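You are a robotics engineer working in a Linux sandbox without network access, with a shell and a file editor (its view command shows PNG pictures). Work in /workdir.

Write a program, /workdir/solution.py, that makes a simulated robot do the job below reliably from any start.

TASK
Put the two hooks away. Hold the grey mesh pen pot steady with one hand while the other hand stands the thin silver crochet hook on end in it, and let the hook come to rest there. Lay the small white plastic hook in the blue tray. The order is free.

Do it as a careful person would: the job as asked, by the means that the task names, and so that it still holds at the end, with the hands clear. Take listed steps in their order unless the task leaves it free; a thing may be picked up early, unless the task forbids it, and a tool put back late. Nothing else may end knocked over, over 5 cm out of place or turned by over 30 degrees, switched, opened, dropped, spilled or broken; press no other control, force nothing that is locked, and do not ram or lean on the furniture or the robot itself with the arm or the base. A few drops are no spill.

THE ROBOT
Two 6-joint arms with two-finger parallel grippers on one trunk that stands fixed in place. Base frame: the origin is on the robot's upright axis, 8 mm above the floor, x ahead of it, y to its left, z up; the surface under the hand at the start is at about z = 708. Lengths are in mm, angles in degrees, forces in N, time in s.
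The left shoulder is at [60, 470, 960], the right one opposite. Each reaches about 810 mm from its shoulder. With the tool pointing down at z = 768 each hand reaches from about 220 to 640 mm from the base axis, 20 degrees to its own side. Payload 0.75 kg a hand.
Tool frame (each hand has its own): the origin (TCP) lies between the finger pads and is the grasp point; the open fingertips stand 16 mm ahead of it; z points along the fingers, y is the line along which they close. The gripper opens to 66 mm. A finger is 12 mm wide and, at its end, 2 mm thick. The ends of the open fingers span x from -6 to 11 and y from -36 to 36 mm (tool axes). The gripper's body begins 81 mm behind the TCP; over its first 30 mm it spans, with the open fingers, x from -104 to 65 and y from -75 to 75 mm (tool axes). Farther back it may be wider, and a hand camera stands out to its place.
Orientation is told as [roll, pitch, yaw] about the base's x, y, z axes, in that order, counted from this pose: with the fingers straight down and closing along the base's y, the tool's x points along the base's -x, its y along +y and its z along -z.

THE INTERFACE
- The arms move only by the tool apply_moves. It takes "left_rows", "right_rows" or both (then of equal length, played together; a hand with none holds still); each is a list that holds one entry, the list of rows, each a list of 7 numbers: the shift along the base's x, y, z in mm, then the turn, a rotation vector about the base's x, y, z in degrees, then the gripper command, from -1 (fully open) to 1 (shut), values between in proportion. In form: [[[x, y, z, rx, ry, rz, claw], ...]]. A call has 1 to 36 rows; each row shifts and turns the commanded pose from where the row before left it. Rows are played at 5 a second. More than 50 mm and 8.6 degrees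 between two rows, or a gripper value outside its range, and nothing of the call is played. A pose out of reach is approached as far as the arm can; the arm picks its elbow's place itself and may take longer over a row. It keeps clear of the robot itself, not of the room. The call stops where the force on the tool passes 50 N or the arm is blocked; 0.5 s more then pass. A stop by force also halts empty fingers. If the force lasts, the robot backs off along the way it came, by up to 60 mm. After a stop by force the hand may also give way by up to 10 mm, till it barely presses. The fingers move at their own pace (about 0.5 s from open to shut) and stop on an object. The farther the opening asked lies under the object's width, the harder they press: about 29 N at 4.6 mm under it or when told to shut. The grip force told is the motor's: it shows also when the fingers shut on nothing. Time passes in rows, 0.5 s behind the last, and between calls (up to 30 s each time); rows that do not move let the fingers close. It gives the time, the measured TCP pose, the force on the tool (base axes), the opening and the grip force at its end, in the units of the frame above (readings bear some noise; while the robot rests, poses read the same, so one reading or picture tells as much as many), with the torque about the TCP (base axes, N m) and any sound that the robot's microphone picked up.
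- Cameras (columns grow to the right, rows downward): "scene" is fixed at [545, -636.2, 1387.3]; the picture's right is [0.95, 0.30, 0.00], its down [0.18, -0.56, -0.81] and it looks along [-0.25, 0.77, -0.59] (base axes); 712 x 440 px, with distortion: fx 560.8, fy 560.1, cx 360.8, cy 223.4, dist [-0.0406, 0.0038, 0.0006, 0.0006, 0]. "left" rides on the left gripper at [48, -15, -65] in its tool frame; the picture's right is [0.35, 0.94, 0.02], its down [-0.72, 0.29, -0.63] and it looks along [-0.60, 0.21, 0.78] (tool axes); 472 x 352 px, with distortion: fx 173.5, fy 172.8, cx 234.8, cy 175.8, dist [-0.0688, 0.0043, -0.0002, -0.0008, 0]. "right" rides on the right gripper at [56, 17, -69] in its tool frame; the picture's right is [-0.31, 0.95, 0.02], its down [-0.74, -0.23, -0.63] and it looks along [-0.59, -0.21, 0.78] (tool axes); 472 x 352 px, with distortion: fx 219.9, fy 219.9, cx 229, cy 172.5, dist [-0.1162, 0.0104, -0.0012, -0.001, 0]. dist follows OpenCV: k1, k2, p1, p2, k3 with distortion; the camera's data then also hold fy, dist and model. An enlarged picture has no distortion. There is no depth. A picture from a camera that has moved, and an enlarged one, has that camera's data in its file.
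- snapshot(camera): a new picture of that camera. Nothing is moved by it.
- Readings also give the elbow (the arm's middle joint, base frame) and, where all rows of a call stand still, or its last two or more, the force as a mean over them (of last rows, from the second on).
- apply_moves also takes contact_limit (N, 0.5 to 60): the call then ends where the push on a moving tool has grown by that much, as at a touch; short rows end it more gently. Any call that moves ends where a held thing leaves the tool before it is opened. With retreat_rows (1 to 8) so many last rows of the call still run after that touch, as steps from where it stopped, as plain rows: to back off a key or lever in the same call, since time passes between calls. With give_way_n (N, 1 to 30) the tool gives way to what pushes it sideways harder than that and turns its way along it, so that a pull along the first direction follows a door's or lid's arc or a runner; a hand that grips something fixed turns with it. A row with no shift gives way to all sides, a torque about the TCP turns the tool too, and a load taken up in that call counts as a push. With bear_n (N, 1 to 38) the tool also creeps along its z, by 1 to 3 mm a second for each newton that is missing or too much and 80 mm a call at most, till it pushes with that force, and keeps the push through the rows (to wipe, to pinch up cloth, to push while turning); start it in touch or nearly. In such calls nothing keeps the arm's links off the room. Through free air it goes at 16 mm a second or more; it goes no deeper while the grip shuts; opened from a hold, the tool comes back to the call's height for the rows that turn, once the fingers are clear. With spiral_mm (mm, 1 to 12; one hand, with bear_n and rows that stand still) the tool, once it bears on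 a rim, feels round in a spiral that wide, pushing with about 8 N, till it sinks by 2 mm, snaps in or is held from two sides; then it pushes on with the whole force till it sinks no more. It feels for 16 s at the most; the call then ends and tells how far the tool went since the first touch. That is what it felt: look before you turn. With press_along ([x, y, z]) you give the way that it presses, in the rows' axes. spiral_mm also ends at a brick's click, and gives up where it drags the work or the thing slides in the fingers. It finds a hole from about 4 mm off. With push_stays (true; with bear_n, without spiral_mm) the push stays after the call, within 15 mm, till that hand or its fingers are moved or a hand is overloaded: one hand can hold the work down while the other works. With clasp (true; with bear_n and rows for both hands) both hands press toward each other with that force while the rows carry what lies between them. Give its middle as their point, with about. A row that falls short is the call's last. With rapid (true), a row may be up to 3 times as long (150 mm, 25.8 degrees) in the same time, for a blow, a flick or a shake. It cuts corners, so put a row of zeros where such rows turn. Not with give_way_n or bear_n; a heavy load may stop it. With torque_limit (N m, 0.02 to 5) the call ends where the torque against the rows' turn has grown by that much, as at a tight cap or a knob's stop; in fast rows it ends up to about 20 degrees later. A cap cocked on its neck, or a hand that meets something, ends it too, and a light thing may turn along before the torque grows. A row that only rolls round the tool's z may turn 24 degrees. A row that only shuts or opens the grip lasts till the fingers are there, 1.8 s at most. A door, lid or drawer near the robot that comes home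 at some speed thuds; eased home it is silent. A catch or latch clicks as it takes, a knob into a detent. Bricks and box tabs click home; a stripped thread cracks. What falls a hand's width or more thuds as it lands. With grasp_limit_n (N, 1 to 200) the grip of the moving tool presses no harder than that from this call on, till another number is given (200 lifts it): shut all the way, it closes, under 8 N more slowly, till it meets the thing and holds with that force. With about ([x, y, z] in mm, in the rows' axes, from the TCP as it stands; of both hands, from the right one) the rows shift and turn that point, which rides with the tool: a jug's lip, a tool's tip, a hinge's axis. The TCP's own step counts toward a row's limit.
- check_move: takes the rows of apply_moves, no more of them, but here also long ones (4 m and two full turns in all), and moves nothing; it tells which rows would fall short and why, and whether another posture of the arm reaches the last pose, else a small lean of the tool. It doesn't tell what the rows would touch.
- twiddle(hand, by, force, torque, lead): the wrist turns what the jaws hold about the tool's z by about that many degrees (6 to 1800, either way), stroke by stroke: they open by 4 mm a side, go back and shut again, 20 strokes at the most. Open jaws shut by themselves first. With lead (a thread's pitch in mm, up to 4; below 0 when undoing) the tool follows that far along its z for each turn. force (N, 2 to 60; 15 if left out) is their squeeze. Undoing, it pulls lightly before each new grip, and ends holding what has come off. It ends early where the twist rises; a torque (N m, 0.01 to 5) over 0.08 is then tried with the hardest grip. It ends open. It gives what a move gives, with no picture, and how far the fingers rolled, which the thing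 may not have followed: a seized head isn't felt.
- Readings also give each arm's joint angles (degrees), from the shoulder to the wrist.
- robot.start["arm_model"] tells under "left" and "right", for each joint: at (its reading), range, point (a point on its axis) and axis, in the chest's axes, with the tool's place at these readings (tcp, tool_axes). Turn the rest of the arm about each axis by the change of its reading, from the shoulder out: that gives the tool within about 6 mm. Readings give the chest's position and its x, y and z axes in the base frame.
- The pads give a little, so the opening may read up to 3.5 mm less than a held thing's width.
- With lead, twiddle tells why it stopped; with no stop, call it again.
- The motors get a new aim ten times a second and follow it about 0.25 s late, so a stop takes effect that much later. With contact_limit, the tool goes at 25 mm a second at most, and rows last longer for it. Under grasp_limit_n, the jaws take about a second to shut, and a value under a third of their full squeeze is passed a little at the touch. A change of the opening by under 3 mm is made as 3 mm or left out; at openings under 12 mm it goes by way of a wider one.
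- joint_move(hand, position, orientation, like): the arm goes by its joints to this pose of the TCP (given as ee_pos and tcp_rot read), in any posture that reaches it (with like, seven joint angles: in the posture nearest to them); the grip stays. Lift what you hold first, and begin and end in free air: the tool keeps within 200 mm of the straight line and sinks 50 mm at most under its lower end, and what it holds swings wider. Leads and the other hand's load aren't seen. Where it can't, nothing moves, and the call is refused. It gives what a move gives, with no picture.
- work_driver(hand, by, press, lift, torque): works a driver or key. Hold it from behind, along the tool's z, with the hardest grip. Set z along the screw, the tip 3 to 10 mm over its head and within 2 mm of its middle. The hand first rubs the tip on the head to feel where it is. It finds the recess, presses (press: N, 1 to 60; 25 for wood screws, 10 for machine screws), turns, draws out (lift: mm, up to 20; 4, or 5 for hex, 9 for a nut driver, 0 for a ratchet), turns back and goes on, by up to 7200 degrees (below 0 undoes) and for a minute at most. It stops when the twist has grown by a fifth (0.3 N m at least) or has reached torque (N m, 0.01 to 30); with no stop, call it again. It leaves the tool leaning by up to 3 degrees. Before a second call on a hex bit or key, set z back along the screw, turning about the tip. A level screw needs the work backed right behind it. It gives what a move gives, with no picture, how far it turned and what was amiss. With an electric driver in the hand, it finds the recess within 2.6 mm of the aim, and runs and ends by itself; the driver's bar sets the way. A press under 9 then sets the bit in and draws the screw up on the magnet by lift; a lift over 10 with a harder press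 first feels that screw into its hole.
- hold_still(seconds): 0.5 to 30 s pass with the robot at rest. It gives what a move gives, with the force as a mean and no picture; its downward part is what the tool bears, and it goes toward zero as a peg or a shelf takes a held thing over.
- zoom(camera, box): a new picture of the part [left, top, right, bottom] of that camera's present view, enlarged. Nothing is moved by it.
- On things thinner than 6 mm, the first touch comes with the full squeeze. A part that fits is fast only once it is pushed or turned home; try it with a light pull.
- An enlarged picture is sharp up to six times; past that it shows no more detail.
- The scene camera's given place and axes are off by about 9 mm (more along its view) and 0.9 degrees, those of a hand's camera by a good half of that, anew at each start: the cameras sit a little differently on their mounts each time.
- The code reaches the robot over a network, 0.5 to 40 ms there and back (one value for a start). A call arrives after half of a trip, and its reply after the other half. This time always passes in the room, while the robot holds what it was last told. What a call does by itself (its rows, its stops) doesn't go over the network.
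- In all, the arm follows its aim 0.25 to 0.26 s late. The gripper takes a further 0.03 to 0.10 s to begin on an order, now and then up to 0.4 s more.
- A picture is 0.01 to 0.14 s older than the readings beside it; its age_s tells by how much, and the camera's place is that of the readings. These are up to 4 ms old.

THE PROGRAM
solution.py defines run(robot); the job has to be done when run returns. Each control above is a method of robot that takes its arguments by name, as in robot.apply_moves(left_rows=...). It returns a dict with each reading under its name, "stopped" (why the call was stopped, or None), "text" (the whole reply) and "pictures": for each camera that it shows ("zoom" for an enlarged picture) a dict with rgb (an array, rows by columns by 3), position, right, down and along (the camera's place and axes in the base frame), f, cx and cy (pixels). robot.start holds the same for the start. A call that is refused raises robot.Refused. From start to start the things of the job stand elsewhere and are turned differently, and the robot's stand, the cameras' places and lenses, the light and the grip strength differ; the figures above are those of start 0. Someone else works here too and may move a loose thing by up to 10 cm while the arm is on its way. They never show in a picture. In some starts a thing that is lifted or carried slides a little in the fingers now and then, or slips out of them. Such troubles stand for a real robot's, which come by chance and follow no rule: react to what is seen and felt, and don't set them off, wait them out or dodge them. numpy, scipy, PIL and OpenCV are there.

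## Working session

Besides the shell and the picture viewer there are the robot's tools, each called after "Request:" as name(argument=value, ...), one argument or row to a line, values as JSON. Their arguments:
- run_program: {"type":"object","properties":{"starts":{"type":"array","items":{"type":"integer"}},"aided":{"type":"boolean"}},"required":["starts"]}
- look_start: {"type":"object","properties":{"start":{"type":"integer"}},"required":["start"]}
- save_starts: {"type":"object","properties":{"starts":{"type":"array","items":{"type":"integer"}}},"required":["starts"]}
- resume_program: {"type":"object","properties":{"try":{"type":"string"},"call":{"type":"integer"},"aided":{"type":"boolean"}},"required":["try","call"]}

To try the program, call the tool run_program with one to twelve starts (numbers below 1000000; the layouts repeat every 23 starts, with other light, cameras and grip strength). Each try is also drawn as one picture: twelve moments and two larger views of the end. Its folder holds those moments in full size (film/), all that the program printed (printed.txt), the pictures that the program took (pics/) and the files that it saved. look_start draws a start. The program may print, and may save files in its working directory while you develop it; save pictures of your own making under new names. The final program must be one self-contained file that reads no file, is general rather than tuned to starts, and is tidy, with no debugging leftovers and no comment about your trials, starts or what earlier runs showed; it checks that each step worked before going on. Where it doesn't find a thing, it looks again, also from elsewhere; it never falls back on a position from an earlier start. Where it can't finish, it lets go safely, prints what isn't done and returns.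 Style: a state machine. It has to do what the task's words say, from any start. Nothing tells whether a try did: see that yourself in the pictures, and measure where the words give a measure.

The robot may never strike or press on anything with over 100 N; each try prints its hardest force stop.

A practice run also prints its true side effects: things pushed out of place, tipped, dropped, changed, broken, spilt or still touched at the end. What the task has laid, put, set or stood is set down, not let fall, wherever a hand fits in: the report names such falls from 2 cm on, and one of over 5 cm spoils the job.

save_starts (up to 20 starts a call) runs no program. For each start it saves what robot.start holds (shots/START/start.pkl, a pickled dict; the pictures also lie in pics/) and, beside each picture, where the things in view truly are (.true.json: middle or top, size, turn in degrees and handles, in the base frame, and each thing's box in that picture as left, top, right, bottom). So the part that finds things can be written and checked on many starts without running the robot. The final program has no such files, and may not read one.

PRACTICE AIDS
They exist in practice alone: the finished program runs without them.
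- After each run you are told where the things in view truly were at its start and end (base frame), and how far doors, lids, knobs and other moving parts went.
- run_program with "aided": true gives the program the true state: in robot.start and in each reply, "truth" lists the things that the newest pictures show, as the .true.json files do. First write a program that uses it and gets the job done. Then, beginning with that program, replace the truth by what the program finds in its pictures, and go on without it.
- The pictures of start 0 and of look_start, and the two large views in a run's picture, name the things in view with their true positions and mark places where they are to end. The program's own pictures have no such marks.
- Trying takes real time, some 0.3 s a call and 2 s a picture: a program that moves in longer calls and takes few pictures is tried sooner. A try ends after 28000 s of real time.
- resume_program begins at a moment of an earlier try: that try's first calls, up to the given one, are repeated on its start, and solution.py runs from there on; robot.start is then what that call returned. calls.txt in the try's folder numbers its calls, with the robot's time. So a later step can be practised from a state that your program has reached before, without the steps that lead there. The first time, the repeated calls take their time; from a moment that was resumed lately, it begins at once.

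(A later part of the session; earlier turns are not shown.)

```bash
cd /workdir/dev && cat src/60_arm.py
```

```text
# --------------------------------------------------------------------------------------
# Moving an arm
# --------------------------------------------------------------------------------------

class Link:
    """The robot and its newest readings."""

    def __init__(self, robot):
        self.robot = robot
        self.reading = robot.start

    def call(self, name, **arguments):
        try:
            reply = getattr(self.robot, name)(**arguments)
        except self.robot.Refused as refusal:
            raise Setback(f"{name} was refused: {refusal}") from None
        if "left_ee_pos" in reply:
            self.reading = reply
        return reply


class Route:
    """An arm's way through a list of joint angles. Its tightness is 0 if it keeps the margin, as
    far as its ends allow, and 1 if it keeps half of it. A load is best carried low over bare table."""

    def __init__(self, arm, stops, margin):
        self.stops = stops
        self.path = np.concatenate([np.linspace(a, b, 30) for a, b in zip(stops, stops[1:])])
        tcp, axes = forward(arm.side, self.path)[2:]
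        gone = np.cumsum(np.linalg.norm(np.diff(tcp, axis=0, prepend=tcp[:1]), axis=1))
        free = arm.clearances(self.path)
        at_goal = np.maximum(free[:, -1:], [[-np.inf], [12]])
        wanted = np.minimum(free[:, :1] + 0.1 * gone, at_goal + 0.1 * (gone[-1] - gone))
        wanted = np.minimum(wanted - 3, [[margin], [30]])
        short = np.maximum(wanted - free, 0) / (np.maximum(wanted, 0) / 2 + 3)
        strain = max(min(slack(stops[[0, -1]]).min(), 0) - slack(self.path).min() - DEG, 0)
        self.tightness = short.max() + strain / DEG
        rows = arm.strides(self.path, 30.0)
        if len(arm.load):
            load = (tcp + axes @ arm.load[:, :3].mean(0))[1:]
            rows *= ((load[:, 2] - arm.room.table) / 200
                     + np.interp(arm.room.bare(load[:, :2]), [0, 60], [2, 0.3]))
        self.cost = 3 * (self.tightness + short.mean()) + rows.sum() / 35

    def __lt__(self, other):
        return self.cost < other.cost


class Arm:
    """One arm. Its poses are true ones: the calibration corrects the readings."""
    FRICTION = np.array([0.25, 0.65, 0.35, 0.2, 0.1, 0.1]) * DEG  # how far joints trail their aim

    def __init__(self, side, link, calibration, room):
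        self.side, self.link, self.calibration, self.room = side, link, calibration, room
        self.other = None
        self.claw = -1.0
        self.aim = read_pose(link.reading, side)  # the commanded pose
        self.trailing = np.zeros(6)  # the way that each joint last turned
        self.load = NO_LOAD  # balls round the held thing, tool frame
        self.failures = []  # postures in which something went wrong

    @property
    def q(self):
        return (inverse(self.side, *read_pose(self.link.reading, self.side))
                + self.calibration.joint_errors(self.side))

    @property
    def pose(self):
        tcp, axes = forward(self.side, self.q)[2:]
        return tcp + self.calibration.shifts[self.side], axes

    @property
    def gap(self):
        return float(self.link.reading[self.side + "_finger_gap"])

    @property
    def push(self):
        """The upward force on the tool."""
        return float(self.link.reading[self.side + "_force"][2])

    def joints(self, tcp, axes):
        return inverse(self.side, tcp - self.calibration.shifts[self.side], axes)

    def slack(self, q):
        """As slack, but the arm also has to stay on the work's side of its shoulder."""
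        return np.minimum(slack(q), 35 * DEG - q[..., 0] * np.sign(SHOULDER[self.side][1]))

    def balls(self, q, gap=None, load=None):
        """Balls round the fingers, the rest of the hand, the forearm, the upper arm and the load."""
        load = self.load if load is None else load
        local = np.vstack([FINGER_BALLS, FINGER_BALLS * [1, -1, 1, 1], BODY_BALLS,
                           [*self.calibration.mount(self.side)[0], 20]])
        opening = np.zeros((len(local), 3))
        opening[:2 * len(FINGER_BALLS), 1] = np.repeat([0.5, -0.5], len(FINGER_BALLS))
        places = local[:, :3] + np.multiply.outer(self.gap if gap is None else gap, opening)
        elbow, wrist, tcp, axes = forward(self.side, q)
        share = np.linspace(1 / 6, 1, 6)[:, None]
        centres = self.calibration.shifts[self.side] + np.concatenate([
            tcp[..., None, :] + places @ np.swapaxes(axes, -1, -2),
            wrist[..., None, :] + share * (elbow - wrist)[..., None, :],
            elbow[..., None, :] + share * (SHOULDER[self.side] - elbow)[..., None, :],
            tcp[..., None, :] + load[:, :3] @ np.swapaxes(axes, -1, -2)], -2)
        radii = np.concatenate([local[:, 3], np.repeat([55.0, 42.0], 6), load[:, 3]])[:, None]
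        return np.concatenate([centres, np.broadcast_to(radii, centres.shape[:-1] + (1,))], -1)

    def clearances(self, q):
        """The distances to the room's solids and to the other arm."""
        balls = self.balls(q)
        return np.stack([self.room.clearance(balls), ball_gap(balls, self.other.balls(self.other.q))])

    def sees(self, view, points):
        """Which of these points show in the hand camera's view and not behind the fingers."""
        fingers = self.balls(self.q)[:2 * len(FINGER_BALLS)]
        rays = unit(points - view.position)[:, None]
        aside = np.linalg.norm(np.cross(rays, fingers[:, :3] - view.position), axis=-1)
        return view.shows(view.project(points)) & (aside > 0.8 * fingers[:, 3]).all(1)

    def send(self, rows, **options):
        parts = np.int32(1 + (np.linalg.norm(np.reshape(rows, (-1, 2, 3)), axis=2) // [45, 8]).max(1))
        rows = np.repeat(rows / parts[:, None], parts, axis=0)
        for first in range(0, len(rows), 36):
            part = [[*map(float, row), self.claw] for row in rows[first:first + 36]]
            reply = self.link.call("apply_moves", **{self.side + "_rows": [part]}, **options)
            for row in np.array(part):
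                self.aim = self.aim[0] + row[:3], rotation(row[3:6] * DEG) @ self.aim[1]
            read = read_pose(reply, self.side)
            lag = steps_between(*map(np.stack, zip(read, self.aim))).reshape(2, 3)
            if (reply["stopped"] or "out of reach" in reply["text"]
                    or (np.linalg.norm(lag, axis=1) > [30, 6]).any()):
                self.aim = read
            if reply["stopped"]:
                raise Setback(f"the {self.side} arm {reply['stopped']}")

    def rest(self):
        self.send(np.zeros((1, 6)))

    def grip(self, gap, force=200):
        self.claw = float(np.clip(1 - 2 * gap / FULL_GAP, -1, 1))
        self.send(np.zeros((2, 6)), grasp_limit_n=force)

    def play(self, path, step, keep_lag):
        """Follow a dense joint path from here, in rows of at most step mm that ease in and out.
        Joints that turn round are given the extra way that their friction takes up. Over a
        short way the arm keeps its present lag behind the commanded pose."""
        shares = np.concatenate([[0], np.cumsum(self.strides(path, step))])
        count = int(np.ceil(shares[-1]))
        pace = np.ones(max(count, 1)) if count < 3 else np.r_[0.3, 0.7, np.ones(count - 2), 0.7, 0.3]
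        marks = np.concatenate([[0], np.cumsum(pace)]) * shares[-1] / pace.sum()
        path = np.column_stack([np.interp(marks, shares, joint) for joint in path.T])
        aims = [path[0] + self.FRICTION * self.trailing]
        for before, q in zip(path, path[1:]):
            self.trailing = np.clip(self.trailing + (q - before) / (0.25 * DEG), -1, 1)
            aims.append(q + self.FRICTION * self.trailing)
        tcp, axes = forward(self.side, aims - self.calibration.joint_errors(self.side))[2:]
        if not keep_lag:
            tcp[0], axes[0] = self.aim
        self.send(steps_between(tcp, axes))

    def strides(self, path, step):
        """The length of each piece of a joint path, counted in rows."""
        steps = steps_between(*forward(self.side, path)[2:])
        return np.maximum.reduce([np.linalg.norm(steps[:, :3], axis=1) / step,
                                  np.linalg.norm(steps[:, 3:], axis=1) / min(6.0, step / 2),
                                  np.abs(np.diff(path, axis=0)).max(1) / (8 * DEG)]) + 1e-9

    def glide(self, tcp, axes, step=12.0):
        """Move the tool along a straight line."""
        here, lean = self.pose
        share = np.linspace(0, 1, 25)[:, None]
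        swing = Rotation.from_matrix(axes @ lean.T).as_rotvec()
        path = self.joints(here + share * (tcp - here), rotation(share * swing) @ lean)
        if slack(path).min() < min(slack(path[0]), 0) - 8 * DEG:
            raise NoWay(f"a straight move is out of the {self.side} arm's reach")
        self.play(np.unwrap(path, axis=0), step, keep_lag=True)

    def settle(self, tcp, axes, step=12.0, within=2.5):
        """Glide there and take out what the soft joints leave over."""
        for _ in range(4):
            self.glide(tcp, axes, step)
            if np.linalg.norm(self.pose[0] - tcp) < within:
                return
        if np.linalg.norm(self.pose[0] - tcp) > 8:
            raise Setback(f"the {self.side} hand did not get to its place")

    def touch_down(self, tcp, axes):
        """Sink toward this pose, at last in small steps, till something holds the tool up.
        Tells whether that happened about there."""
        if self.pose[0][2] > tcp[2] + 16:
            self.glide(tcp + UP * 12, axes, step=8)
        lag, least_push = 0.0, self.push
        while self.pose[0][2] > tcp[2] - 16:
            here = self.pose[0]
            self.send([[*np.clip((tcp - here)[:2] / 3, -0.8, 0.8), -2.5, 0, 0, 0]])
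            lag = max(lag + 2.1 - (here[2] - self.pose[0][2]), 0)
            least_push = self.push if lag == 0 else least_push
            if lag > 3 or (lag > 1.5 and self.push > least_push + 12):
                return np.linalg.norm(self.pose[0] - tcp) < 20
        return False

    def rise(self, by):
        tcp, axes = self.pose
        self.glide(tcp + UP * by, axes)

    def travel(self, goal, margin=30.0):
        """Go to these joint angles by a short and clear way."""
        if np.abs(goal - self.q).max() > 1.5 * DEG:
            self.play(self.route(goal, margin).path, 22.0 if len(self.load) else 30.0, keep_lag=False)

    def route(self, goal, margin):
        """The best of the ways straight and over the top, bent further to lower its cost."""
        heights = (0, 50, 110, 180)
        ends = itertools.product(*[[self.raised(q, by) for by in heights] for q in (self.q, goal)])
        best = min(Route(self, np.array([self.q, a, (a + b) / 2, b, goal]), margin) for a, b in ends)
        random = np.random.default_rng(len(self.failures))
        for spread in np.geomspace(30, 4, 500 if best.tightness > 0.1 or len(self.load) else 0):
            bend = random.normal(0, spread * DEG, 6) * [1, 0.6, 0.6, 1, 1, 2]
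            stops = best.stops + np.outer([0, *random.random(3) ** 2, 0], bend)
            best = min(best, Route(self, stops, margin))
        if best.tightness > 1:
            raise NoWay(f"no clear way was found for the {self.side} arm")
        return best

    def raised(self, q, by):
        """The same pose higher up, drawn toward the shoulder as far as reach requires."""
        tcp, axes = forward(self.side, q)[2:]
        higher = inverse(self.side, tcp + UP * by - level(q[0]) * np.arange(0, 200, 20)[:, None], axes)
        return np.clip(higher[np.argmax(higher[:, 2] > JOINT_LOW[2])], JOINT_LOW, JOINT_HIGH)


class Hand(Arm):
    """An arm that takes hold of things."""
    EMPTY = 1.5  # fingers that are nearer together than this hold nothing

    def __init__(self, *arguments):
        super().__init__(*arguments)
        self.thing = self.grasp = None  # the held thing as it lay, and the tool's pose then

    @property
    def holds(self):
        return self.thing is not None and self.gap > self.EMPTY

    @property
    def held(self):
        """The held thing in the tool frame."""
        return self.thing.within(self.grasp.tcp, self.grasp.axes)

    def check_hold(self):
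        if not self.holds:
            raise Setback(f"the {self.thing.NAME} is not in the fingers")

    def close_on(self, thing, force):
        self.grip(0, force)
        self.thing, self.grasp = thing, Poses(*self.pose, self.gap + 18, 0.0)
        self.check_hold()

    def lift(self, by):
        del self.room.solids[self.thing.NAME]
        self.load = self.held.balls()
        self.rise(by)
        self.check_hold()

    def bring_over(self, pose, height, margin=30.0):
        self.travel(self.joints(pose.tcp + UP * height, pose.axes), margin)
        self.settle(pose.tcp + UP * height, pose.axes, within=3.5)

    def set_down(self, pose):
        """Lower the held thing from above this pose till it bears, and let go. Returns it."""
        self.check_hold()
        if not self.touch_down(pose.tcp, pose.axes):
            raise Setback(f"the {self.thing.NAME} found nothing to rest on")
        self.check_hold()
        self.send([[0, 0, 5, 0, 0, 0]])
        thing = self.thing.carried(self.grasp, pose.tcp, pose.axes)
        self.let_go(pose.gap)
        return thing

    def let_go(self, gap=0.0):
        self.thing, self.load = None, NO_LOAD
        if self.claw == 1:
            self.grip(max(self.gap + 18, gap))
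```

```bash
cd /workdir/dev && cat src/70_eyes.py src/85_scout.py
```

```text
# --------------------------------------------------------------------------------------
# Taking pictures
# --------------------------------------------------------------------------------------

class Eyes:
    def __init__(self, link, calibration, arms):
        self.link, self.calibration, self.arms = link, calibration, arms
        self.lenses = link.robot.start["pictures"]
        self.first = {camera: View(camera, picture) for camera, picture in self.lenses.items()}

    def camera_pose(self, camera):
        if camera == "scene":
            view = self.calibration.place(self.first[camera])
            return view.position, view.axes
        offset, lean = self.calibration.mount(camera)
        tcp, axes = self.arms[camera].pose
        return tcp + axes @ offset, axes @ lean

    def whole(self, camera):
        reply = self.link.call("snapshot", camera=camera)
        return self.calibration.place(View(camera, reply["pictures"][camera]))

    def zoom(self, camera, points, margin=0.0):
        """An enlarged picture that takes in these points, with an angle to spare round them."""
        position, axes = self.camera_pose(camera)
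        local = (points - position) @ axes
        flat = np.clip(local[:, :2] / np.maximum(local[:, 2:], 10), -1.7, 1.7)
        uv = cv2.projectPoints(np.column_stack([flat, np.ones(len(flat))]), np.zeros(3),
                               np.zeros(3), *lens_of(self.lenses[camera]))[0][:, 0]
        size, spare = self.first[camera].size, margin * self.first[camera].f
        low = np.clip(uv.min(0) - spare, 0, size - 40)
        high = np.clip(uv.max(0) + spare, low + 40, size)
        half = size * np.clip(((high - low) / size).max(), 1 / 6, 1) / 2
        middle = np.clip((low + high) / 2, half, size - half)
        box = [int(round(v)) for v in (*(middle - half), *(middle + half))]
        reply = self.link.call("zoom", camera=camera, box=box)
        return self.calibration.place(View(camera, reply["pictures"]["zoom"]))

    def panorama(self, camera, points):
        """A sharp picture of what stands at these points, pieced together from enlarged tiles."""
        whole = self.whole(camera)
        times = float(np.clip(1.6 / whole.pixels_per_mm(points.mean(0)), 2, 5))
        uv = np.clip(whole.project(np.vstack([points, points + 120 * UP])), 25, whole.size - 25)
        view = copy.copy(whole)
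        view.f, view.centre = whole.f * times, (whole.centre - uv.min(0) + 25) * times
        view.size = np.int32((np.ptp(uv, axis=0) + 50) * times)

        def warped(source, image):
            scale = view.f / source.f
            warp = np.column_stack([np.eye(2) * scale, view.centre - scale * source.centre])
            return cv2.warpAffine(image, warp, tuple(view.size))

        coarse = view.rgb = warped(whole, whole.rgb)
        uv = view.project(points)
        for middle in tile_middles(uv[view.shows(uv)], whole.size - 50):
            corners = middle + (whole.size / 2 - 5) * np.column_stack(choices((-1, 1), (-1, 1)))
            tile = self.zoom(camera, view.position + view.rays(corners) * 1000)
            fade = np.pad(np.ones(tile.size[::-1] - 44, np.float32), 20, "linear_ramp")
            rgb, share = warped(tile, tile.rgb), warped(tile, np.pad(fade, 2))
            inside = share[::5, ::5] > 0.5
            gain = np.median((coarse[::5, ::5][inside] + 1.0) / (rgb[::5, ::5][inside] + 1.0), 0)
            view.rgb = cv2.blendLinear(cv2.transform(rgb, np.diag(gain)), view.rgb, share, 1 - share)
        return view

    def sight_lines(self, points):
        """Points on the lines from the scene camera to these points, as balls."""
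        lens = self.camera_pose("scene")[0]
        along = points[:, None] + unit(lens - points)[:, None] * np.arange(0, 800, 25)[:, None]
        return np.pad(along.reshape(-1, 3), ((0, 0), (0, 1)))


def tile_middles(uv, tile):
    """Middles of tiles, in strips, that cover these pixel places."""
    def spread(values, width):
        count = max(int(np.ceil(np.ptp(values) / width)), 1)
        return (values.min() + values.max()) / 2 + (np.arange(count) - (count - 1) / 2) * width

    middles = []
    for v in spread(uv[:, 1], tile[1]) if len(uv) else ():
        strip = uv[np.abs(uv[:, 1] - v) <= tile[1] / 2, 0]
        middles += [np.array([u, v]) for u in spread(strip, tile[0])] if len(strip) else []
    return middles


def viewing_place(arm, target, axes, distance):
    """Where the TCP is when the hand camera has the target just clear of the fingertips, and
    the line from the target to the camera."""
    lens = arm.calibration.mount(arm.side)[0]
    line = axes @ unit(lens - TIP - [20, 0, 0]) * distance[:, None]
    return target + line - axes @ lens, line


def overlooking_pose(arm, target, used, steepness):
    """A safe posture that has the target in view from at least so steep an angle, and differs
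    most from those used already."""
    swing, tilt, roll, distance = choices(np.arange(-45, 46, 15), np.arange(-15, 76, 15),
                                          np.arange(-90, 91, 30), (340, 400, 470, 560, 660))
    heading = bearing(target - SHOULDER[arm.side]) + swing * DEG
    axes = tool_axes(heading, tilt * DEG, roll * DEG)
    tcp, line = viewing_place(arm, target, axes, distance)
    q = arm.joints(tcp, axes)
    usable = ((arm.slack(q) > 10 * DEG) & (unit(line)[:, 2] > np.sin(steepness)) & (q[:, 1] > -50 * DEG)
              & (np.abs(q[:, 3]) < 70 * DEG) & (q[:, 4] > 35 * DEG))
    q, distance = q[usable], distance[usable]
    weights = np.array([0, 1, 1, 1.2, 1, 0.6])
    novelty = np.linalg.norm((q[:, None] - np.array(used)) * weights, axis=-1).min(1)
    merit = np.where(arm.clearances(q).min(0) > 15, novelty - distance / 400, -np.inf)
    if not np.isfinite(merit).any():
        raise NoWay(f"the {arm.side} hand has no safe place to look from")
    return q[merit.argmax()]


def parking_pose(arm, sight_lines, height):
    """A drawn-in posture that keeps out of the scene camera's sight lines."""
    inward = -np.sign(SHOULDER[arm.side][1])
    swing, reach, rise = choices(np.arange(-10, 91, 10), (190, 240, 300), (0, 60))
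    heading = inward * swing * DEG
    tcp = SHOULDER[arm.side] * [1, 1, 0] + level(heading) * reach[:, None] + np.outer(height + rise, UP)
    q = arm.joints(tcp, tool_axes(heading, 0.0))
    merit = np.array([min(ball_gap(balls, sight_lines), 50.0) for balls in arm.balls(q)])
    merit -= 6 * np.abs(q[:, 0] - inward * 45 * DEG) + rise / 30
    return q[np.argmax(merit - 1e3 * (arm.slack(q) < 0) - 20 * np.maximum(25 - arm.clearances(q).min(0), 0))]


# --------------------------------------------------------------------------------------
# Keeping track of the things
# --------------------------------------------------------------------------------------

LIKELY, CONFIRMED, SURE = 0.33, 0.41, 0.5  # scores of a find
IN_POT = 0.31  # a score that no part of an empty pot reaches
WORKSPACE = np.array([420.0, 100.0, 800.0])  # where to look as long as nothing has been seen


class Scout:
    """Looks for the things, from the scene camera and with both hands, and notes their places."""

    def __init__(self, eyes, room):
        self.eyes, self.arms, self.room = eyes, eyes.arms, room
        self.tray = None
        self.things = {}
        self.first = {}  # each thing as it was first seen for sure
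        self.misses = []  # finds that a close look did not bear out
        self.postures = {side: [arm.q] for side, arm in self.arms.items()}
        room.fence_off(WORKSPACE[2] + TALLEST)

    @property
    def middle(self):
        return self.tray.place if self.tray else WORKSPACE

    def work_area(self, step):
        places = places_round(self.middle, 490, step)
        return places[(places[:, 0] > 190) & (places[:, 0] < 720) & (reaches(places).min(0) < 760)]

    def note(self, thing):
        self.things[type(thing)] = thing
        self.room.put(thing)
        if self.first.setdefault(type(thing), thing).score < min(thing.score, SURE):
            self.first[type(thing)] = thing
        return thing

    def forget(self, kind):
        self.things.pop(kind, None)
        self.room.solids.pop(kind.NAME, None)

    def note_tray(self, tray):
        self.tray = tray
        self.room.lay_table(tray)

    def park(self, *arms):
        sight_lines = self.eyes.sight_lines(self.work_area(70))
        for arm in arms:
            arm.travel(parking_pose(arm, sight_lines, max(self.middle[2] + 200, 960)))
            if arm.claw > -1:
                arm.grip(FULL_GAP)

    def overlook(self, arm, target, steepness):
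        """Bring a hand camera to a new place high above the target. Tells whether it got there."""
        used = self.postures[arm.side]
        try:
            used.append(overlooking_pose(arm, target, used, steepness))
            arm.travel(used[-1])
        except NoWay:
            return False
        arm.rest()
        return True

    def outlooks(self):
        """Cameras to search from, one after the other; the hands' are brought into place."""
        yield "scene"
        for side, aside in (("left", 170), ("right", -170), ("left", 300), ("left", 0)):
            if self.overlook(self.arms[side], self.middle + [-40, aside, 0], 53 * DEG):
                yield side
                self.park(self.arms[side])

    def sight_tray(self, camera, margin):
        """Add a picture of the tray to the calibration. Tells whether the tray showed."""
        calibration = self.eyes.calibration
        view = self.eyes.zoom(camera, calibration.tray.hull_points(), margin)
        tray, outline = spot_tray(view, calibration.tray, 130)
        if tray is not None:
            calibration.add(view, outline)
            self.note_tray(calibration.tray)
            doubt = 50 if len(calibration.sightings) == 1 else 0
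            self.room.fence_off(self.middle[2] + TALLEST + doubt)
        return tray is not None

    def follow_tray(self, camera):
        """Look whether the tray is still at its place, or near. Tells whether it was seen."""
        view = self.eyes.zoom(camera, cube(self.tray.place, np.array([150, 150, 0])))
        tray = spot_tray(view, self.tray, 130)[0]
        if tray is not None:
            self.note_tray(tray)
        return tray is not None

    def find(self, kind, edges, places, stances):
        sizes = [self.things[Pot].size] if Pot in self.things else np.arange(82, 118, 4)
        return kind.search(edges, places, sizes, stances, grow=kind is Pot)

    def examine(self, camera, thing, reach):
        """The best find of the thing's kind near it, in an enlarged picture. One view can mistake
        how a thing lies, so the other camera's picture of it has a say as well."""
        spread = np.linalg.norm((thing.corners - thing.centre)[:, :2], axis=1).max() + reach + 12
        ring = thing.centre + spread * Pot.AROUND
        half = UP * (thing.centre[2] - thing.bottom)
        edges = Edges(self.eyes.zoom(camera, np.vstack([ring - half, ring + half])))
        places = places_round(np.array([*thing.centre[:2], self.middle[2]]), reach)
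        finds = self.find(type(thing), edges, places, len(thing.STANCES))
        if thing.view and thing.view.camera != camera and len(thing.STANCES) > 1:
            earlier = Edges(thing.view)
            finds.append(thing.fitted(edges, self.room.table))
            finds.sort(key=lambda find: -find.score - find.fitted(earlier, self.room.table).score)
        return finds[0] if finds else thing.moved(np.zeros(7))

    def trust(self, find):
        return find.score - 0.15 * sum(miss.NAME == find.NAME and find.distance(miss) < 20
                                       for miss in self.misses)

    def search(self, kinds):
        """Find these kinds of things on the table, from as many outlooks as it takes."""
        trust = dict.fromkeys(kinds, LIKELY)

        def consider(find):
            if self.trust(find) > trust[type(find)]:
                trust[type(find)] = self.trust(find)
                self.note(find)

        tray_seen = False
        for camera in self.outlooks():
            tray_seen = tray_seen or self.follow_tray(camera)
            edges = None
            for kind in kinds:
                if trust[kind] < SURE and kind in self.things:
                    consider(self.examine(camera, self.things[kind], 15))
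                for stances in sorted({1, len(kind.STANCES)}):
                    if trust[kind] < SURE:
                        edges = edges or Edges(self.eyes.panorama(camera, self.work_area(40)))
                        for find in distinct(self.find(kind, edges, self.work_area(3), stances))[:3]:
                            consider(self.examine(camera, find, 6))
            if tray_seen and all(value >= SURE for value in trust.values()):
                break
        for kind in kinds:
            if trust[kind] <= LIKELY:
                self.forget(kind)

    def face(self, arm, thing, near, steepness):
        """Bring the hand camera close over the thing, in a posture not far from near."""
        look = looking_poses(arm, thing.centre, near, steepness).best(f"to look at the {thing.NAME}")
        arm.travel(arm.joints(look.tcp, look.axes))
        arm.rest()

    def confirm(self, arm, kind, near):
        thing = self.things[kind]
        self.face(arm, thing, near, 67 * DEG)
        find = self.examine(arm.side, thing, 24)
        if find.score < SURE:
            find = max(find, self.examine(arm.side, find, 6), key=lambda find: find.score)
        if find.score < CONFIRMED:
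            self.misses.append(thing)
            raise Setback(f"the {kind.NAME} is not where it was seen")
        return self.note(find)

    def last_look(self, arm, kind):
        """The thing as the hand sees it from just above, where parts of it are out of sight."""
        thing = self.things[kind]
        edges = Edges(self.eyes.zoom(arm.side, thing.corners, 8 * DEG))
        finds = [thing.fitted(edges, self.room.table + by) for by in ((-3, 0, 3) if kind is Pot else [0])]
        for find in finds:
            outline = find.local_outline(edges.view)
            seen = arm.sees(edges.view, find.placed(outline[0]))
            find.score = find.match(edges, 0.7, outline)[0, seen].sum() / max(seen.sum(), len(seen) / 4)
        find = max(finds, key=lambda find: find.score)
        if find.score < CONFIRMED:
            raise Setback(f"the {kind.NAME} is no longer under the hand")
        return self.note(find)

    def rod_in_pot(self, arm):
        """Whether the crochet hook shows in the pot, in its last picture and in one from above."""
        pot = self.things[Pot]
        self.face(arm, pot, arm.q, 90 * DEG)
        rods = [find_in_pot(seen) for seen in (pot, self.examine(arm.side, pot, 15))
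                if seen.score > LIKELY]
        self.park(arm)
        if np.mean([rod.score for rod in rods]) < IN_POT:
            return False
        self.note(max(rods, key=lambda rod: rod.score))
        return True


def distinct(finds):
    """The finds that are nearly as good as the best and have no better one close by."""
    return [find for k, find in enumerate(finds) if find.score > finds[0].score - 0.15
            and all(find.distance(better) > 30 for better in finds[:k])]
```

```bash
cd /workdir/dev && cat src/40_things.py src/50_room.py
```

```text
# --------------------------------------------------------------------------------------
# The pot and the hooks, found by the edges of their known shapes
# --------------------------------------------------------------------------------------

class Thing:
    """A thing of known shape, which is given about its own middle in shares of its size."""
    STANCES = [np.eye(3)]  # the ways it can lie, the usual one first
    YAWS = [0.0]
    CLUTTER_COST = 0.0

    def __init__(self, centre, axes, size):
        self.centre, self.axes, self.size = centre, axes, size
        self.view, self.score = None, 0.0  # the picture that it was found in, and how well

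    @classmethod
    def resting(cls, place, axes, size):
        return cls(place - UP * size * (cls.CORNERS @ axes[2]).min(), axes, size)

    def placed(self, local):
        return self.centre + self.size * np.asarray(local) @ self.axes.T

    def within(self, origin, axes):
        """The same thing, told in the frame with this origin and these axes."""
        return type(self)((self.centre - origin) @ axes, axes.T @ self.axes, self.size)

    def carried(self, grasp, tcp, axes):
        """Where the thing is when the tool that took it in this grasp has this pose."""
        held = self.within(grasp.tcp, grasp.axes)
        return type(self)(tcp + axes @ held.centre, axes @ held.axes, self.size)

    def balls(self):
        return np.column_stack([self.placed(self.BALLS[:, :3]), self.BALLS[:, 3] * self.size])

    @property
    def corners(self):
        return self.placed(self.CORNERS)

    @property
    def bottom(self):
        return self.corners[:, 2].min()

    @property
    def foot(self):
        return np.append(self.centre[:2], self.bottom)

    def distance(self, other):
        return np.linalg.norm((self.centre - other.centre)[:2])

    def local_outline(self, view):
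        return self.outline_from((view.position - self.centre) @ self.axes / self.size)

    def match(self, edges, tolerance, outline=None, shifts=np.zeros((1, 3))):
        points, directions = outline or self.local_outline(edges.view)
        return edges.match(self.placed(points), directions @ self.axes.T, tolerance, shifts)

    def halo(self, view, spacing, margin=9.0):
        """Points that the view shows just outside of the thing."""
        across = np.linalg.svd((view.position - self.centre)[None])[2][1:]
        out = level(np.linspace(0, 2 * np.pi, 13))[:, :2] @ across
        ring = self.corners[(out @ self.corners.T).argmax(1)] + margin * out
        return points_on(zip(ring, ring[1:]), spacing)[0]

    def rate(self, edges):
        """How well the picture shows this shape: pale, with edges of all its directions, and
        standing by itself."""
        outline = self.local_outline(edges.view)
        matches = np.maximum(self.match(edges, 0.7, outline)[0], 0)
        kinds = np.abs(outline[1]).argmax(1)
        weakest = min(matches[kinds == k].mean() for k in np.unique(kinds))
        pale = sample(edges.pale, edges.view.project(self.placed(outline[0]))).mean()
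        clutter = edges.clutter(self.halo(edges.view, 3.0))[0]
        unusual = len(self.STANCES) > 1 and self.axes[2, 2] < 0.9
        return (0.65 * matches.mean() + 0.35 * weakest - 0.06 * unusual
                - self.CLUTTER_COST * (np.sqrt(clutter) + 1 - pale))

    def moved(self, change):
        """The thing shifted (3 values), turned (3) and grown (1)."""
        return type(self)(self.centre + change[:3], rotation(change[3:6]) @ self.axes,
                          self.size * (1 + change[6]))

    def fitted(self, edges, ground, grow=False):
        """The thing, on a ground of this height, moved onto its edges in the picture."""
        ways = np.diag([2, 2, 2, 3 * DEG, 3 * DEG, 3 * DEG, 0.03])
        ways[6, 2] = 0.03 * (self.centre[2] - self.bottom)
        ways = ways[[True, True, False, False, False, len(self.YAWS) > 1, grow]]
        thing = self.moved(np.eye(7)[2] * (ground - self.bottom))
        near = places_round(np.zeros(3), 11, 1.0)
        thing.centre += near[thing.match(edges, 1.0, shifts=near).mean(1).argmax()]
        for tolerance in (1.4, 0.8):
            outline = thing.local_outline(edges.view)
            best = climb(lambda values: thing.moved(values @ ways).match(edges, tolerance, outline).mean(),
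                         np.zeros(len(ways)), tolerance / 2)
            thing = thing.moved(best @ ways)
        thing.score, thing.view = thing.rate(edges), edges.view
        return thing

    @classmethod
    def search(cls, edges, places, sizes, stances=1, grow=True):
        """The likeliest finds at these places on the table, the best first."""
        view = edges.view
        places = places[view.shows(view.project(places))]
        tiles = np.unique(places[:, :2] // 100, axis=0, return_inverse=True)[1]
        finds = []
        for tile in np.unique(tiles):
            here = places[tiles == tile]
            shifts = here - here.mean(0)
            for stance, yaw, size in itertools.product(cls.STANCES[:stances], cls.YAWS, sizes):
                thing = cls.resting(here.mean(0), turn("z", yaw) @ stance, size)
                scores = (thing.match(edges, 2.0, shifts=shifts).mean(1)
                          - 2 * cls.CLUTTER_COST * edges.clutter(thing.halo(view, 12.0), shifts))
                thing.centre, thing.score = thing.centre + shifts[scores.argmax()], scores.max()
                finds.append(thing)
        likely = []
        for thing in sorted(finds, key=lambda find: -find.score):
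            if sum(thing.distance(other) < 25 for other in likely) < 4 + stances:
                likely.append(thing)
            if len(likely) > 16 + 2 * stances:
                break
        return sorted((thing.fitted(edges, places[0, 2], grow) for thing in likely),
                      key=lambda find: -find.score)


class Pot(Thing):
    """Its size is its height. The hooks come in the same size."""
    NAME = "pen pot"
    RADIUS, WALL, BASE, BORE = 0.41, 0.393, 0.405, 0.38  # radii of rim, mesh, base and inside
    RIM = np.array([0.017, 0.017, 0.034])  # half the width and height of the rim's ring
    FLOOR = 0.04
    AROUND = level(np.arange(0, 360, 10) * DEG)
    CORNERS = np.vstack([AROUND * RADIUS - UP / 2, AROUND * RADIUS + UP / 2])
    BALLS = np.column_stack([CORNERS[::4] * 0.85, np.full(18, 0.08)])

    def outline_from(self, eye):
        tangent = np.cross(UP, self.AROUND)
        rim = self.AROUND * (self.RADIUS - self.RIM[0]) + UP * 0.48
        aside = unit(np.cross(tangent, eye - rim)) * self.RIM
        front = self.AROUND @ eye > self.RADIUS
        skirt = self.AROUND * self.BORE - UP * 0.41
        passing = skirt + (eye - skirt) * 0.91 / (eye[2] + 0.41)
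        inside = np.linalg.norm(passing[:, :2], axis=1) < self.BORE - 0.01
        parts = [(rim + aside, tangent), (rim - aside, tangent), (skirt[inside], tangent[inside]),
                 (self.AROUND[front] * self.BASE - UP / 2, tangent[front])]
        if np.hypot(*eye[:2]) > 1.5 * self.RADIUS:
            half = np.arccos(self.RADIUS / np.hypot(*eye[:2]))
            flanks = level(bearing(eye) + np.array([-half, half])) * self.WALL
            parts.append(points_on(zip(flanks - 0.4 * UP, flanks + 0.4 * UP), 0.1))
        return tuple(map(np.vstack, zip(*parts)))

    @property
    def mouth(self):
        return self.placed(UP / 2)


class CrochetHook(Thing):
    """A rod along x with a flat thumb rest; the head is at the end of greater x."""
    NAME = "crochet hook"
    HALF, RADIUS = 0.626, 0.024
    REST_FROM, REST_TO, REST_HALF_WIDTH = -0.225, 0.04, 0.044
    CORNERS = cube(0, np.array([HALF, RADIUS, RADIUS]))
    BALLS = np.array([(x, 0, 0, 0.03) for x in np.linspace(-0.61, 0.61, 9)])
    YAWS = np.arange(0, 360, 5) * DEG
    CLUTTER_COST = 0.5

    def outline_from(self, eye):
        along, wide = np.eye(3)[0], np.eye(3)[1] * self.REST_HALF_WIDTH
        aside = unit(np.cross(along, eye)) * self.RADIUS
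        rest = np.outer([self.REST_FROM, self.REST_TO], along)
        top = rest + UP * self.RADIUS * np.sign(eye[2])
        lines = [(end - wide, end + wide) for end in top] * 2
        for side in (-1, 1):
            lines += [top + side * wide, (side * aside - along * self.HALF, side * aside + rest[0]),
                      (side * aside + along * self.HALF, side * aside + rest[1])]
            lines += [(side * along * self.HALF - aside, side * along * self.HALF + aside)] * 3
        return points_on(lines, 0.06)


class WhiteHook(Thing):
    """A bracket: a base plate along x with a tall plate at one end and a short one at the other."""
    NAME = "white hook"
    HALF = np.array([0.228, 0.079, 0.15])
    PLATE, SHORT = 0.038, 0.18
    YAWS = np.arange(0, 360, 12) * DEG
    CLUTTER_COST = 0.25
    STANCES = [np.eye(3), *turn("x", np.array([90, -90]) * DEG),
               *turn("y", np.array([90, -90, 164]) * DEG)]
    CORNERS = cube(0, HALF) - np.outer([0, 0, 0, 0, 0, 1, 0, 1], UP) * (2 * HALF[2] - SHORT)
    BALLS = np.array([(x, 0, z, 0.09) for x in (-0.16, 0, 0.16) for z in (-0.07, 0.07)])

    def outline_from(self, eye):
        (x, y, z), t = self.HALF, self.PLATE
        profile = np.array([(-x, y, -z), (x, y, -z), (x, y, self.SHORT - z), (x - t, y, self.SHORT - z),
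                            (x - t, y, t - z), (t - x, y, t - z), (t - x, y, z), (-x, y, z)])
        back = profile * [1, -1, 1]
        points, directions = points_on([*zip(profile, np.roll(profile, 1, 0)), *zip(profile, back),
                                        *zip(back, np.roll(back, 1, 0))], 0.06)
        toward = unit(eye - points) + 1e-9
        seen = np.ones(len(points), bool)
        for low, high in ((0, 4), (0, 6), (1, 3)):
            reach = (np.stack([back[low], profile[high]])[:, None] - points) / toward
            seen &= reach.max(0).min(1) - np.maximum(reach.min(0).max(1), 0) < 1e-3
        return points[seen], directions[seen]

    def pinches(self):
        """Where it can be pinched from above as it lies: place, heading and width."""
        (x, y, z), t = self.HALF, self.PLATE
        tall, base, short = self.placed([(t / 2 - x, 0, 0), (0, 0, t / 2 - z),
                                         (x - t / 2, 0, self.SHORT / 2 - z)])
        rise = self.axes[2]
        if abs(rise[1]) > 0.7:
            ways = [(base, 2, t), (tall, 0, t)]
        else:
            ways = [(max(tall, base, short, key=lambda plate: plate[2]), 1, 2 * y)]
            ways += [(tall, 0, t)] if rise[2] > 0.7 else []
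        return [(plate, bearing(self.axes[:, k]) + np.pi / 2, width * self.size)
                for plate, k, width in ways]


def find_in_pot(pot):
    """The crochet hook, leaning in the pot, that best hides the mesh in the pot's picture."""
    feet = places_round(pot.placed(UP * (Pot.FLOOR - 0.5)), 0.36 * pot.size, 8)
    k, toward = choices(range(len(feet)), np.arange(0, 360, 2) * DEG)
    ways = unit(pot.placed(UP / 2 + level(toward) * (Pot.BORE - CrochetHook.RADIUS)) - feet[k])
    points = feet[k] + ways * np.linspace(0.45, 1.15, 24)[:, None, None] * pot.size
    rays = unit(pot.view.position - points)
    passing = points + rays * (pot.mouth - points)[..., 2:] / rays[..., 2:]
    seen = np.linalg.norm(passing - pot.mouth, axis=-1) < Pot.RADIUS * pot.size + 1
    across = np.cross(rays, ways)
    on, *beside = [(roughness(pot.view, points + unit(across) * aside * pot.size, ways)
                    * np.linalg.norm(across, axis=-1) * seen).sum(0) for aside in (0, -0.06, 0.06)]
    scores = (np.minimum(*beside) - on) / (np.minimum(*beside) + on + 0.15)
    foot, way = feet[k[scores.argmax()]], ways[scores.argmax()]
    rod = CrochetHook(foot + way * CrochetHook.HALF * pot.size,
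                      turn("z", bearing(way)) @ turn("y", -np.arcsin(way[2])), pot.size)
    rod.score = scores.max()
    return rod


# --------------------------------------------------------------------------------------
# What the arms have to keep clear of
# --------------------------------------------------------------------------------------

TALLEST = 245  # nothing near the work stands higher above the table


def box_plan(centre, yaw, half):
    """The signed distance to a rectangle on the floor plan."""
    axes = turn("z", yaw)[:2, :2]

    def distance(xy):
        over = np.abs((xy - centre[:2]) @ axes) - half
        return np.linalg.norm(np.maximum(over, 0), axis=-1) + np.minimum(over.max(-1), 0)
    return distance


def disc_plan(centre, radius):
    return lambda xy: np.linalg.norm(xy - centre[:2], axis=-1) - radius


def wall_of(plan, thickness):
    return lambda xy: np.abs(plan(xy) + thickness / 2) - thickness / 2


def grid_plan(origin, cell, taken):
    distance = (ndimage.distance_transform_edt(~taken) - 0.5) * cell

    def lookup(xy):
        return ndimage.map_coordinates(distance, np.moveaxis((xy - origin) / cell, -1, 0),
                                       order=1, mode="nearest")
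    return lookup


def count_views(views, points):
    """In how many views each point lies in front of plain background, and in front of green."""
    free, green = np.zeros((2,) + points.shape[:-1])
    for view in views:
        colours, uv = view.colours(), view.project(points)
        uv[(points - view.position) @ view.axes[:, 2] < 30] = -9
        even = np.linalg.norm(slopes(np.log(colours[..., 2] + 0.05)), axis=-1) < 0.03
        plain = even & (colours[..., 1] < 0.2) & (colours[..., 2] > 0.55)
        plain = cv2.morphologyEx(np.uint8(plain | tinted(colours, *TRAY_HUES)), cv2.MORPH_OPEN,
                                 cv2.getStructuringElement(cv2.MORPH_ELLIPSE, (9, 9)))
        free += sample(np.float32(plain), uv)
        green += sample(np.float32(tinted(colours, 100, 185)), uv)
    return free, green


class Room:
    """Upright solids, each given by its floor plan and the height of its top."""

    def __init__(self):
        self.solids = {"deck": (box_plan(np.array([-30.0, 0.0]), 0, [205, 600]), 835.0),
                       "mast": (disc_plan(np.array([-190.0, 0.0]), 50), 2000.0)}
        self.table = None  # its height
        self.bare = None  # tells how far round a place the table is bare

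    def lay_table(self, tray):
        self.table = tray.place[2]
        self.solids["table"] = (lambda xy: 150 - xy[..., 0], self.table)
        self.solids["tray"] = (wall_of(box_plan(tray.place, tray.yaw, tray.half), 4), tray.top)

    def fence_off(self, top):
        """Keep the arms above everything on the table till it has been mapped."""
        self.solids["unmapped"] = (lambda xy: 230 - xy[..., 0], top)

    def put(self, thing):
        (x, y), sides, angle = cv2.minAreaRect(thing.corners[:, :2].astype(np.float32))
        plan = (wall_of(disc_plan(thing.centre, Pot.RADIUS * thing.size), 4) if isinstance(thing, Pot)
                else box_plan(np.array([x, y]), angle * DEG, np.array(sides) / 2))
        self.solids[thing.NAME] = (plan, thing.corners[:, 2].max())

    def map_clutter(self, views, tray, things):
        """Map what else stands on the table. It all stands behind the places of the work. The
        green things, a bottle and a press, are tall, with thin parts that stick out."""
        columns = np.stack(np.meshgrid(np.arange(150, 950, 10.0), np.arange(-600, 900, 10.0),
                                       self.table + np.arange(0, 170, 10.0), indexing="ij"), -1)
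        origin, x, y = columns[0, 0, 0, :2], columns[..., 0, 0], columns[..., 0, 1]
        free, green = count_views(views, columns)
        solid = np.cumprod(free[..., 2:] < 0.7, -1) > 0
        counts, green = solid.sum(-1), (solid & (green[..., 2:] > 1.8)).any(-1)
        work = np.array([tray.place, *(thing.centre for thing in things)])
        work = work[work[:, 1].argsort()]
        behind = x - np.interp(y, work[:, 1], work[:, 0])
        apart = np.linalg.norm(columns[..., :1, :2] - work[:, :2], axis=-1).min(-1)
        bare = ~ndimage.binary_opening(free[..., 0] < 1.5)
        bare |= ndimage.binary_fill_holes(bare) & (apart < 70)
        self.bare = grid_plan(origin, 10, ~bare | tray.contains(columns[..., 0, :]))
        heights = np.where((behind > 20) & (apart > 75), 10 + 10 * counts, 0)
        green = ndimage.binary_opening(green & (behind > -40) & (apart > 50), np.ones((2, 2)))
        tall = ndimage.binary_dilation(green, iterations=4, mask=counts > 1)
        layers = {50: heights > 30, 80: heights > 50, 130: heights > 90,
                  TALLEST: ndimage.binary_dilation(tall, np.ones((3, 3)))}
        self.solids.pop("unmapped", None)
        for top, taken in layers.items():
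            if taken.any():
                self.solids[f"clutter {top}"] = (grid_plan(origin, 10, taken), self.table + top)

    def clearance(self, balls, skip=()):
        """The least distance from a set of balls to the solids."""
        least = np.full(balls.shape[:-1], 200.0)
        for name, (plan, top) in self.solids.items():
            if name not in skip:
                beside, above = plan(balls[..., :2]), balls[..., 2] - top
                outside = np.hypot(np.maximum(beside, 0), np.maximum(above, 0))
                least = np.minimum(least, outside + np.minimum(np.maximum(beside, above), 0))
        return (least - balls[..., 3]).min(-1)
```

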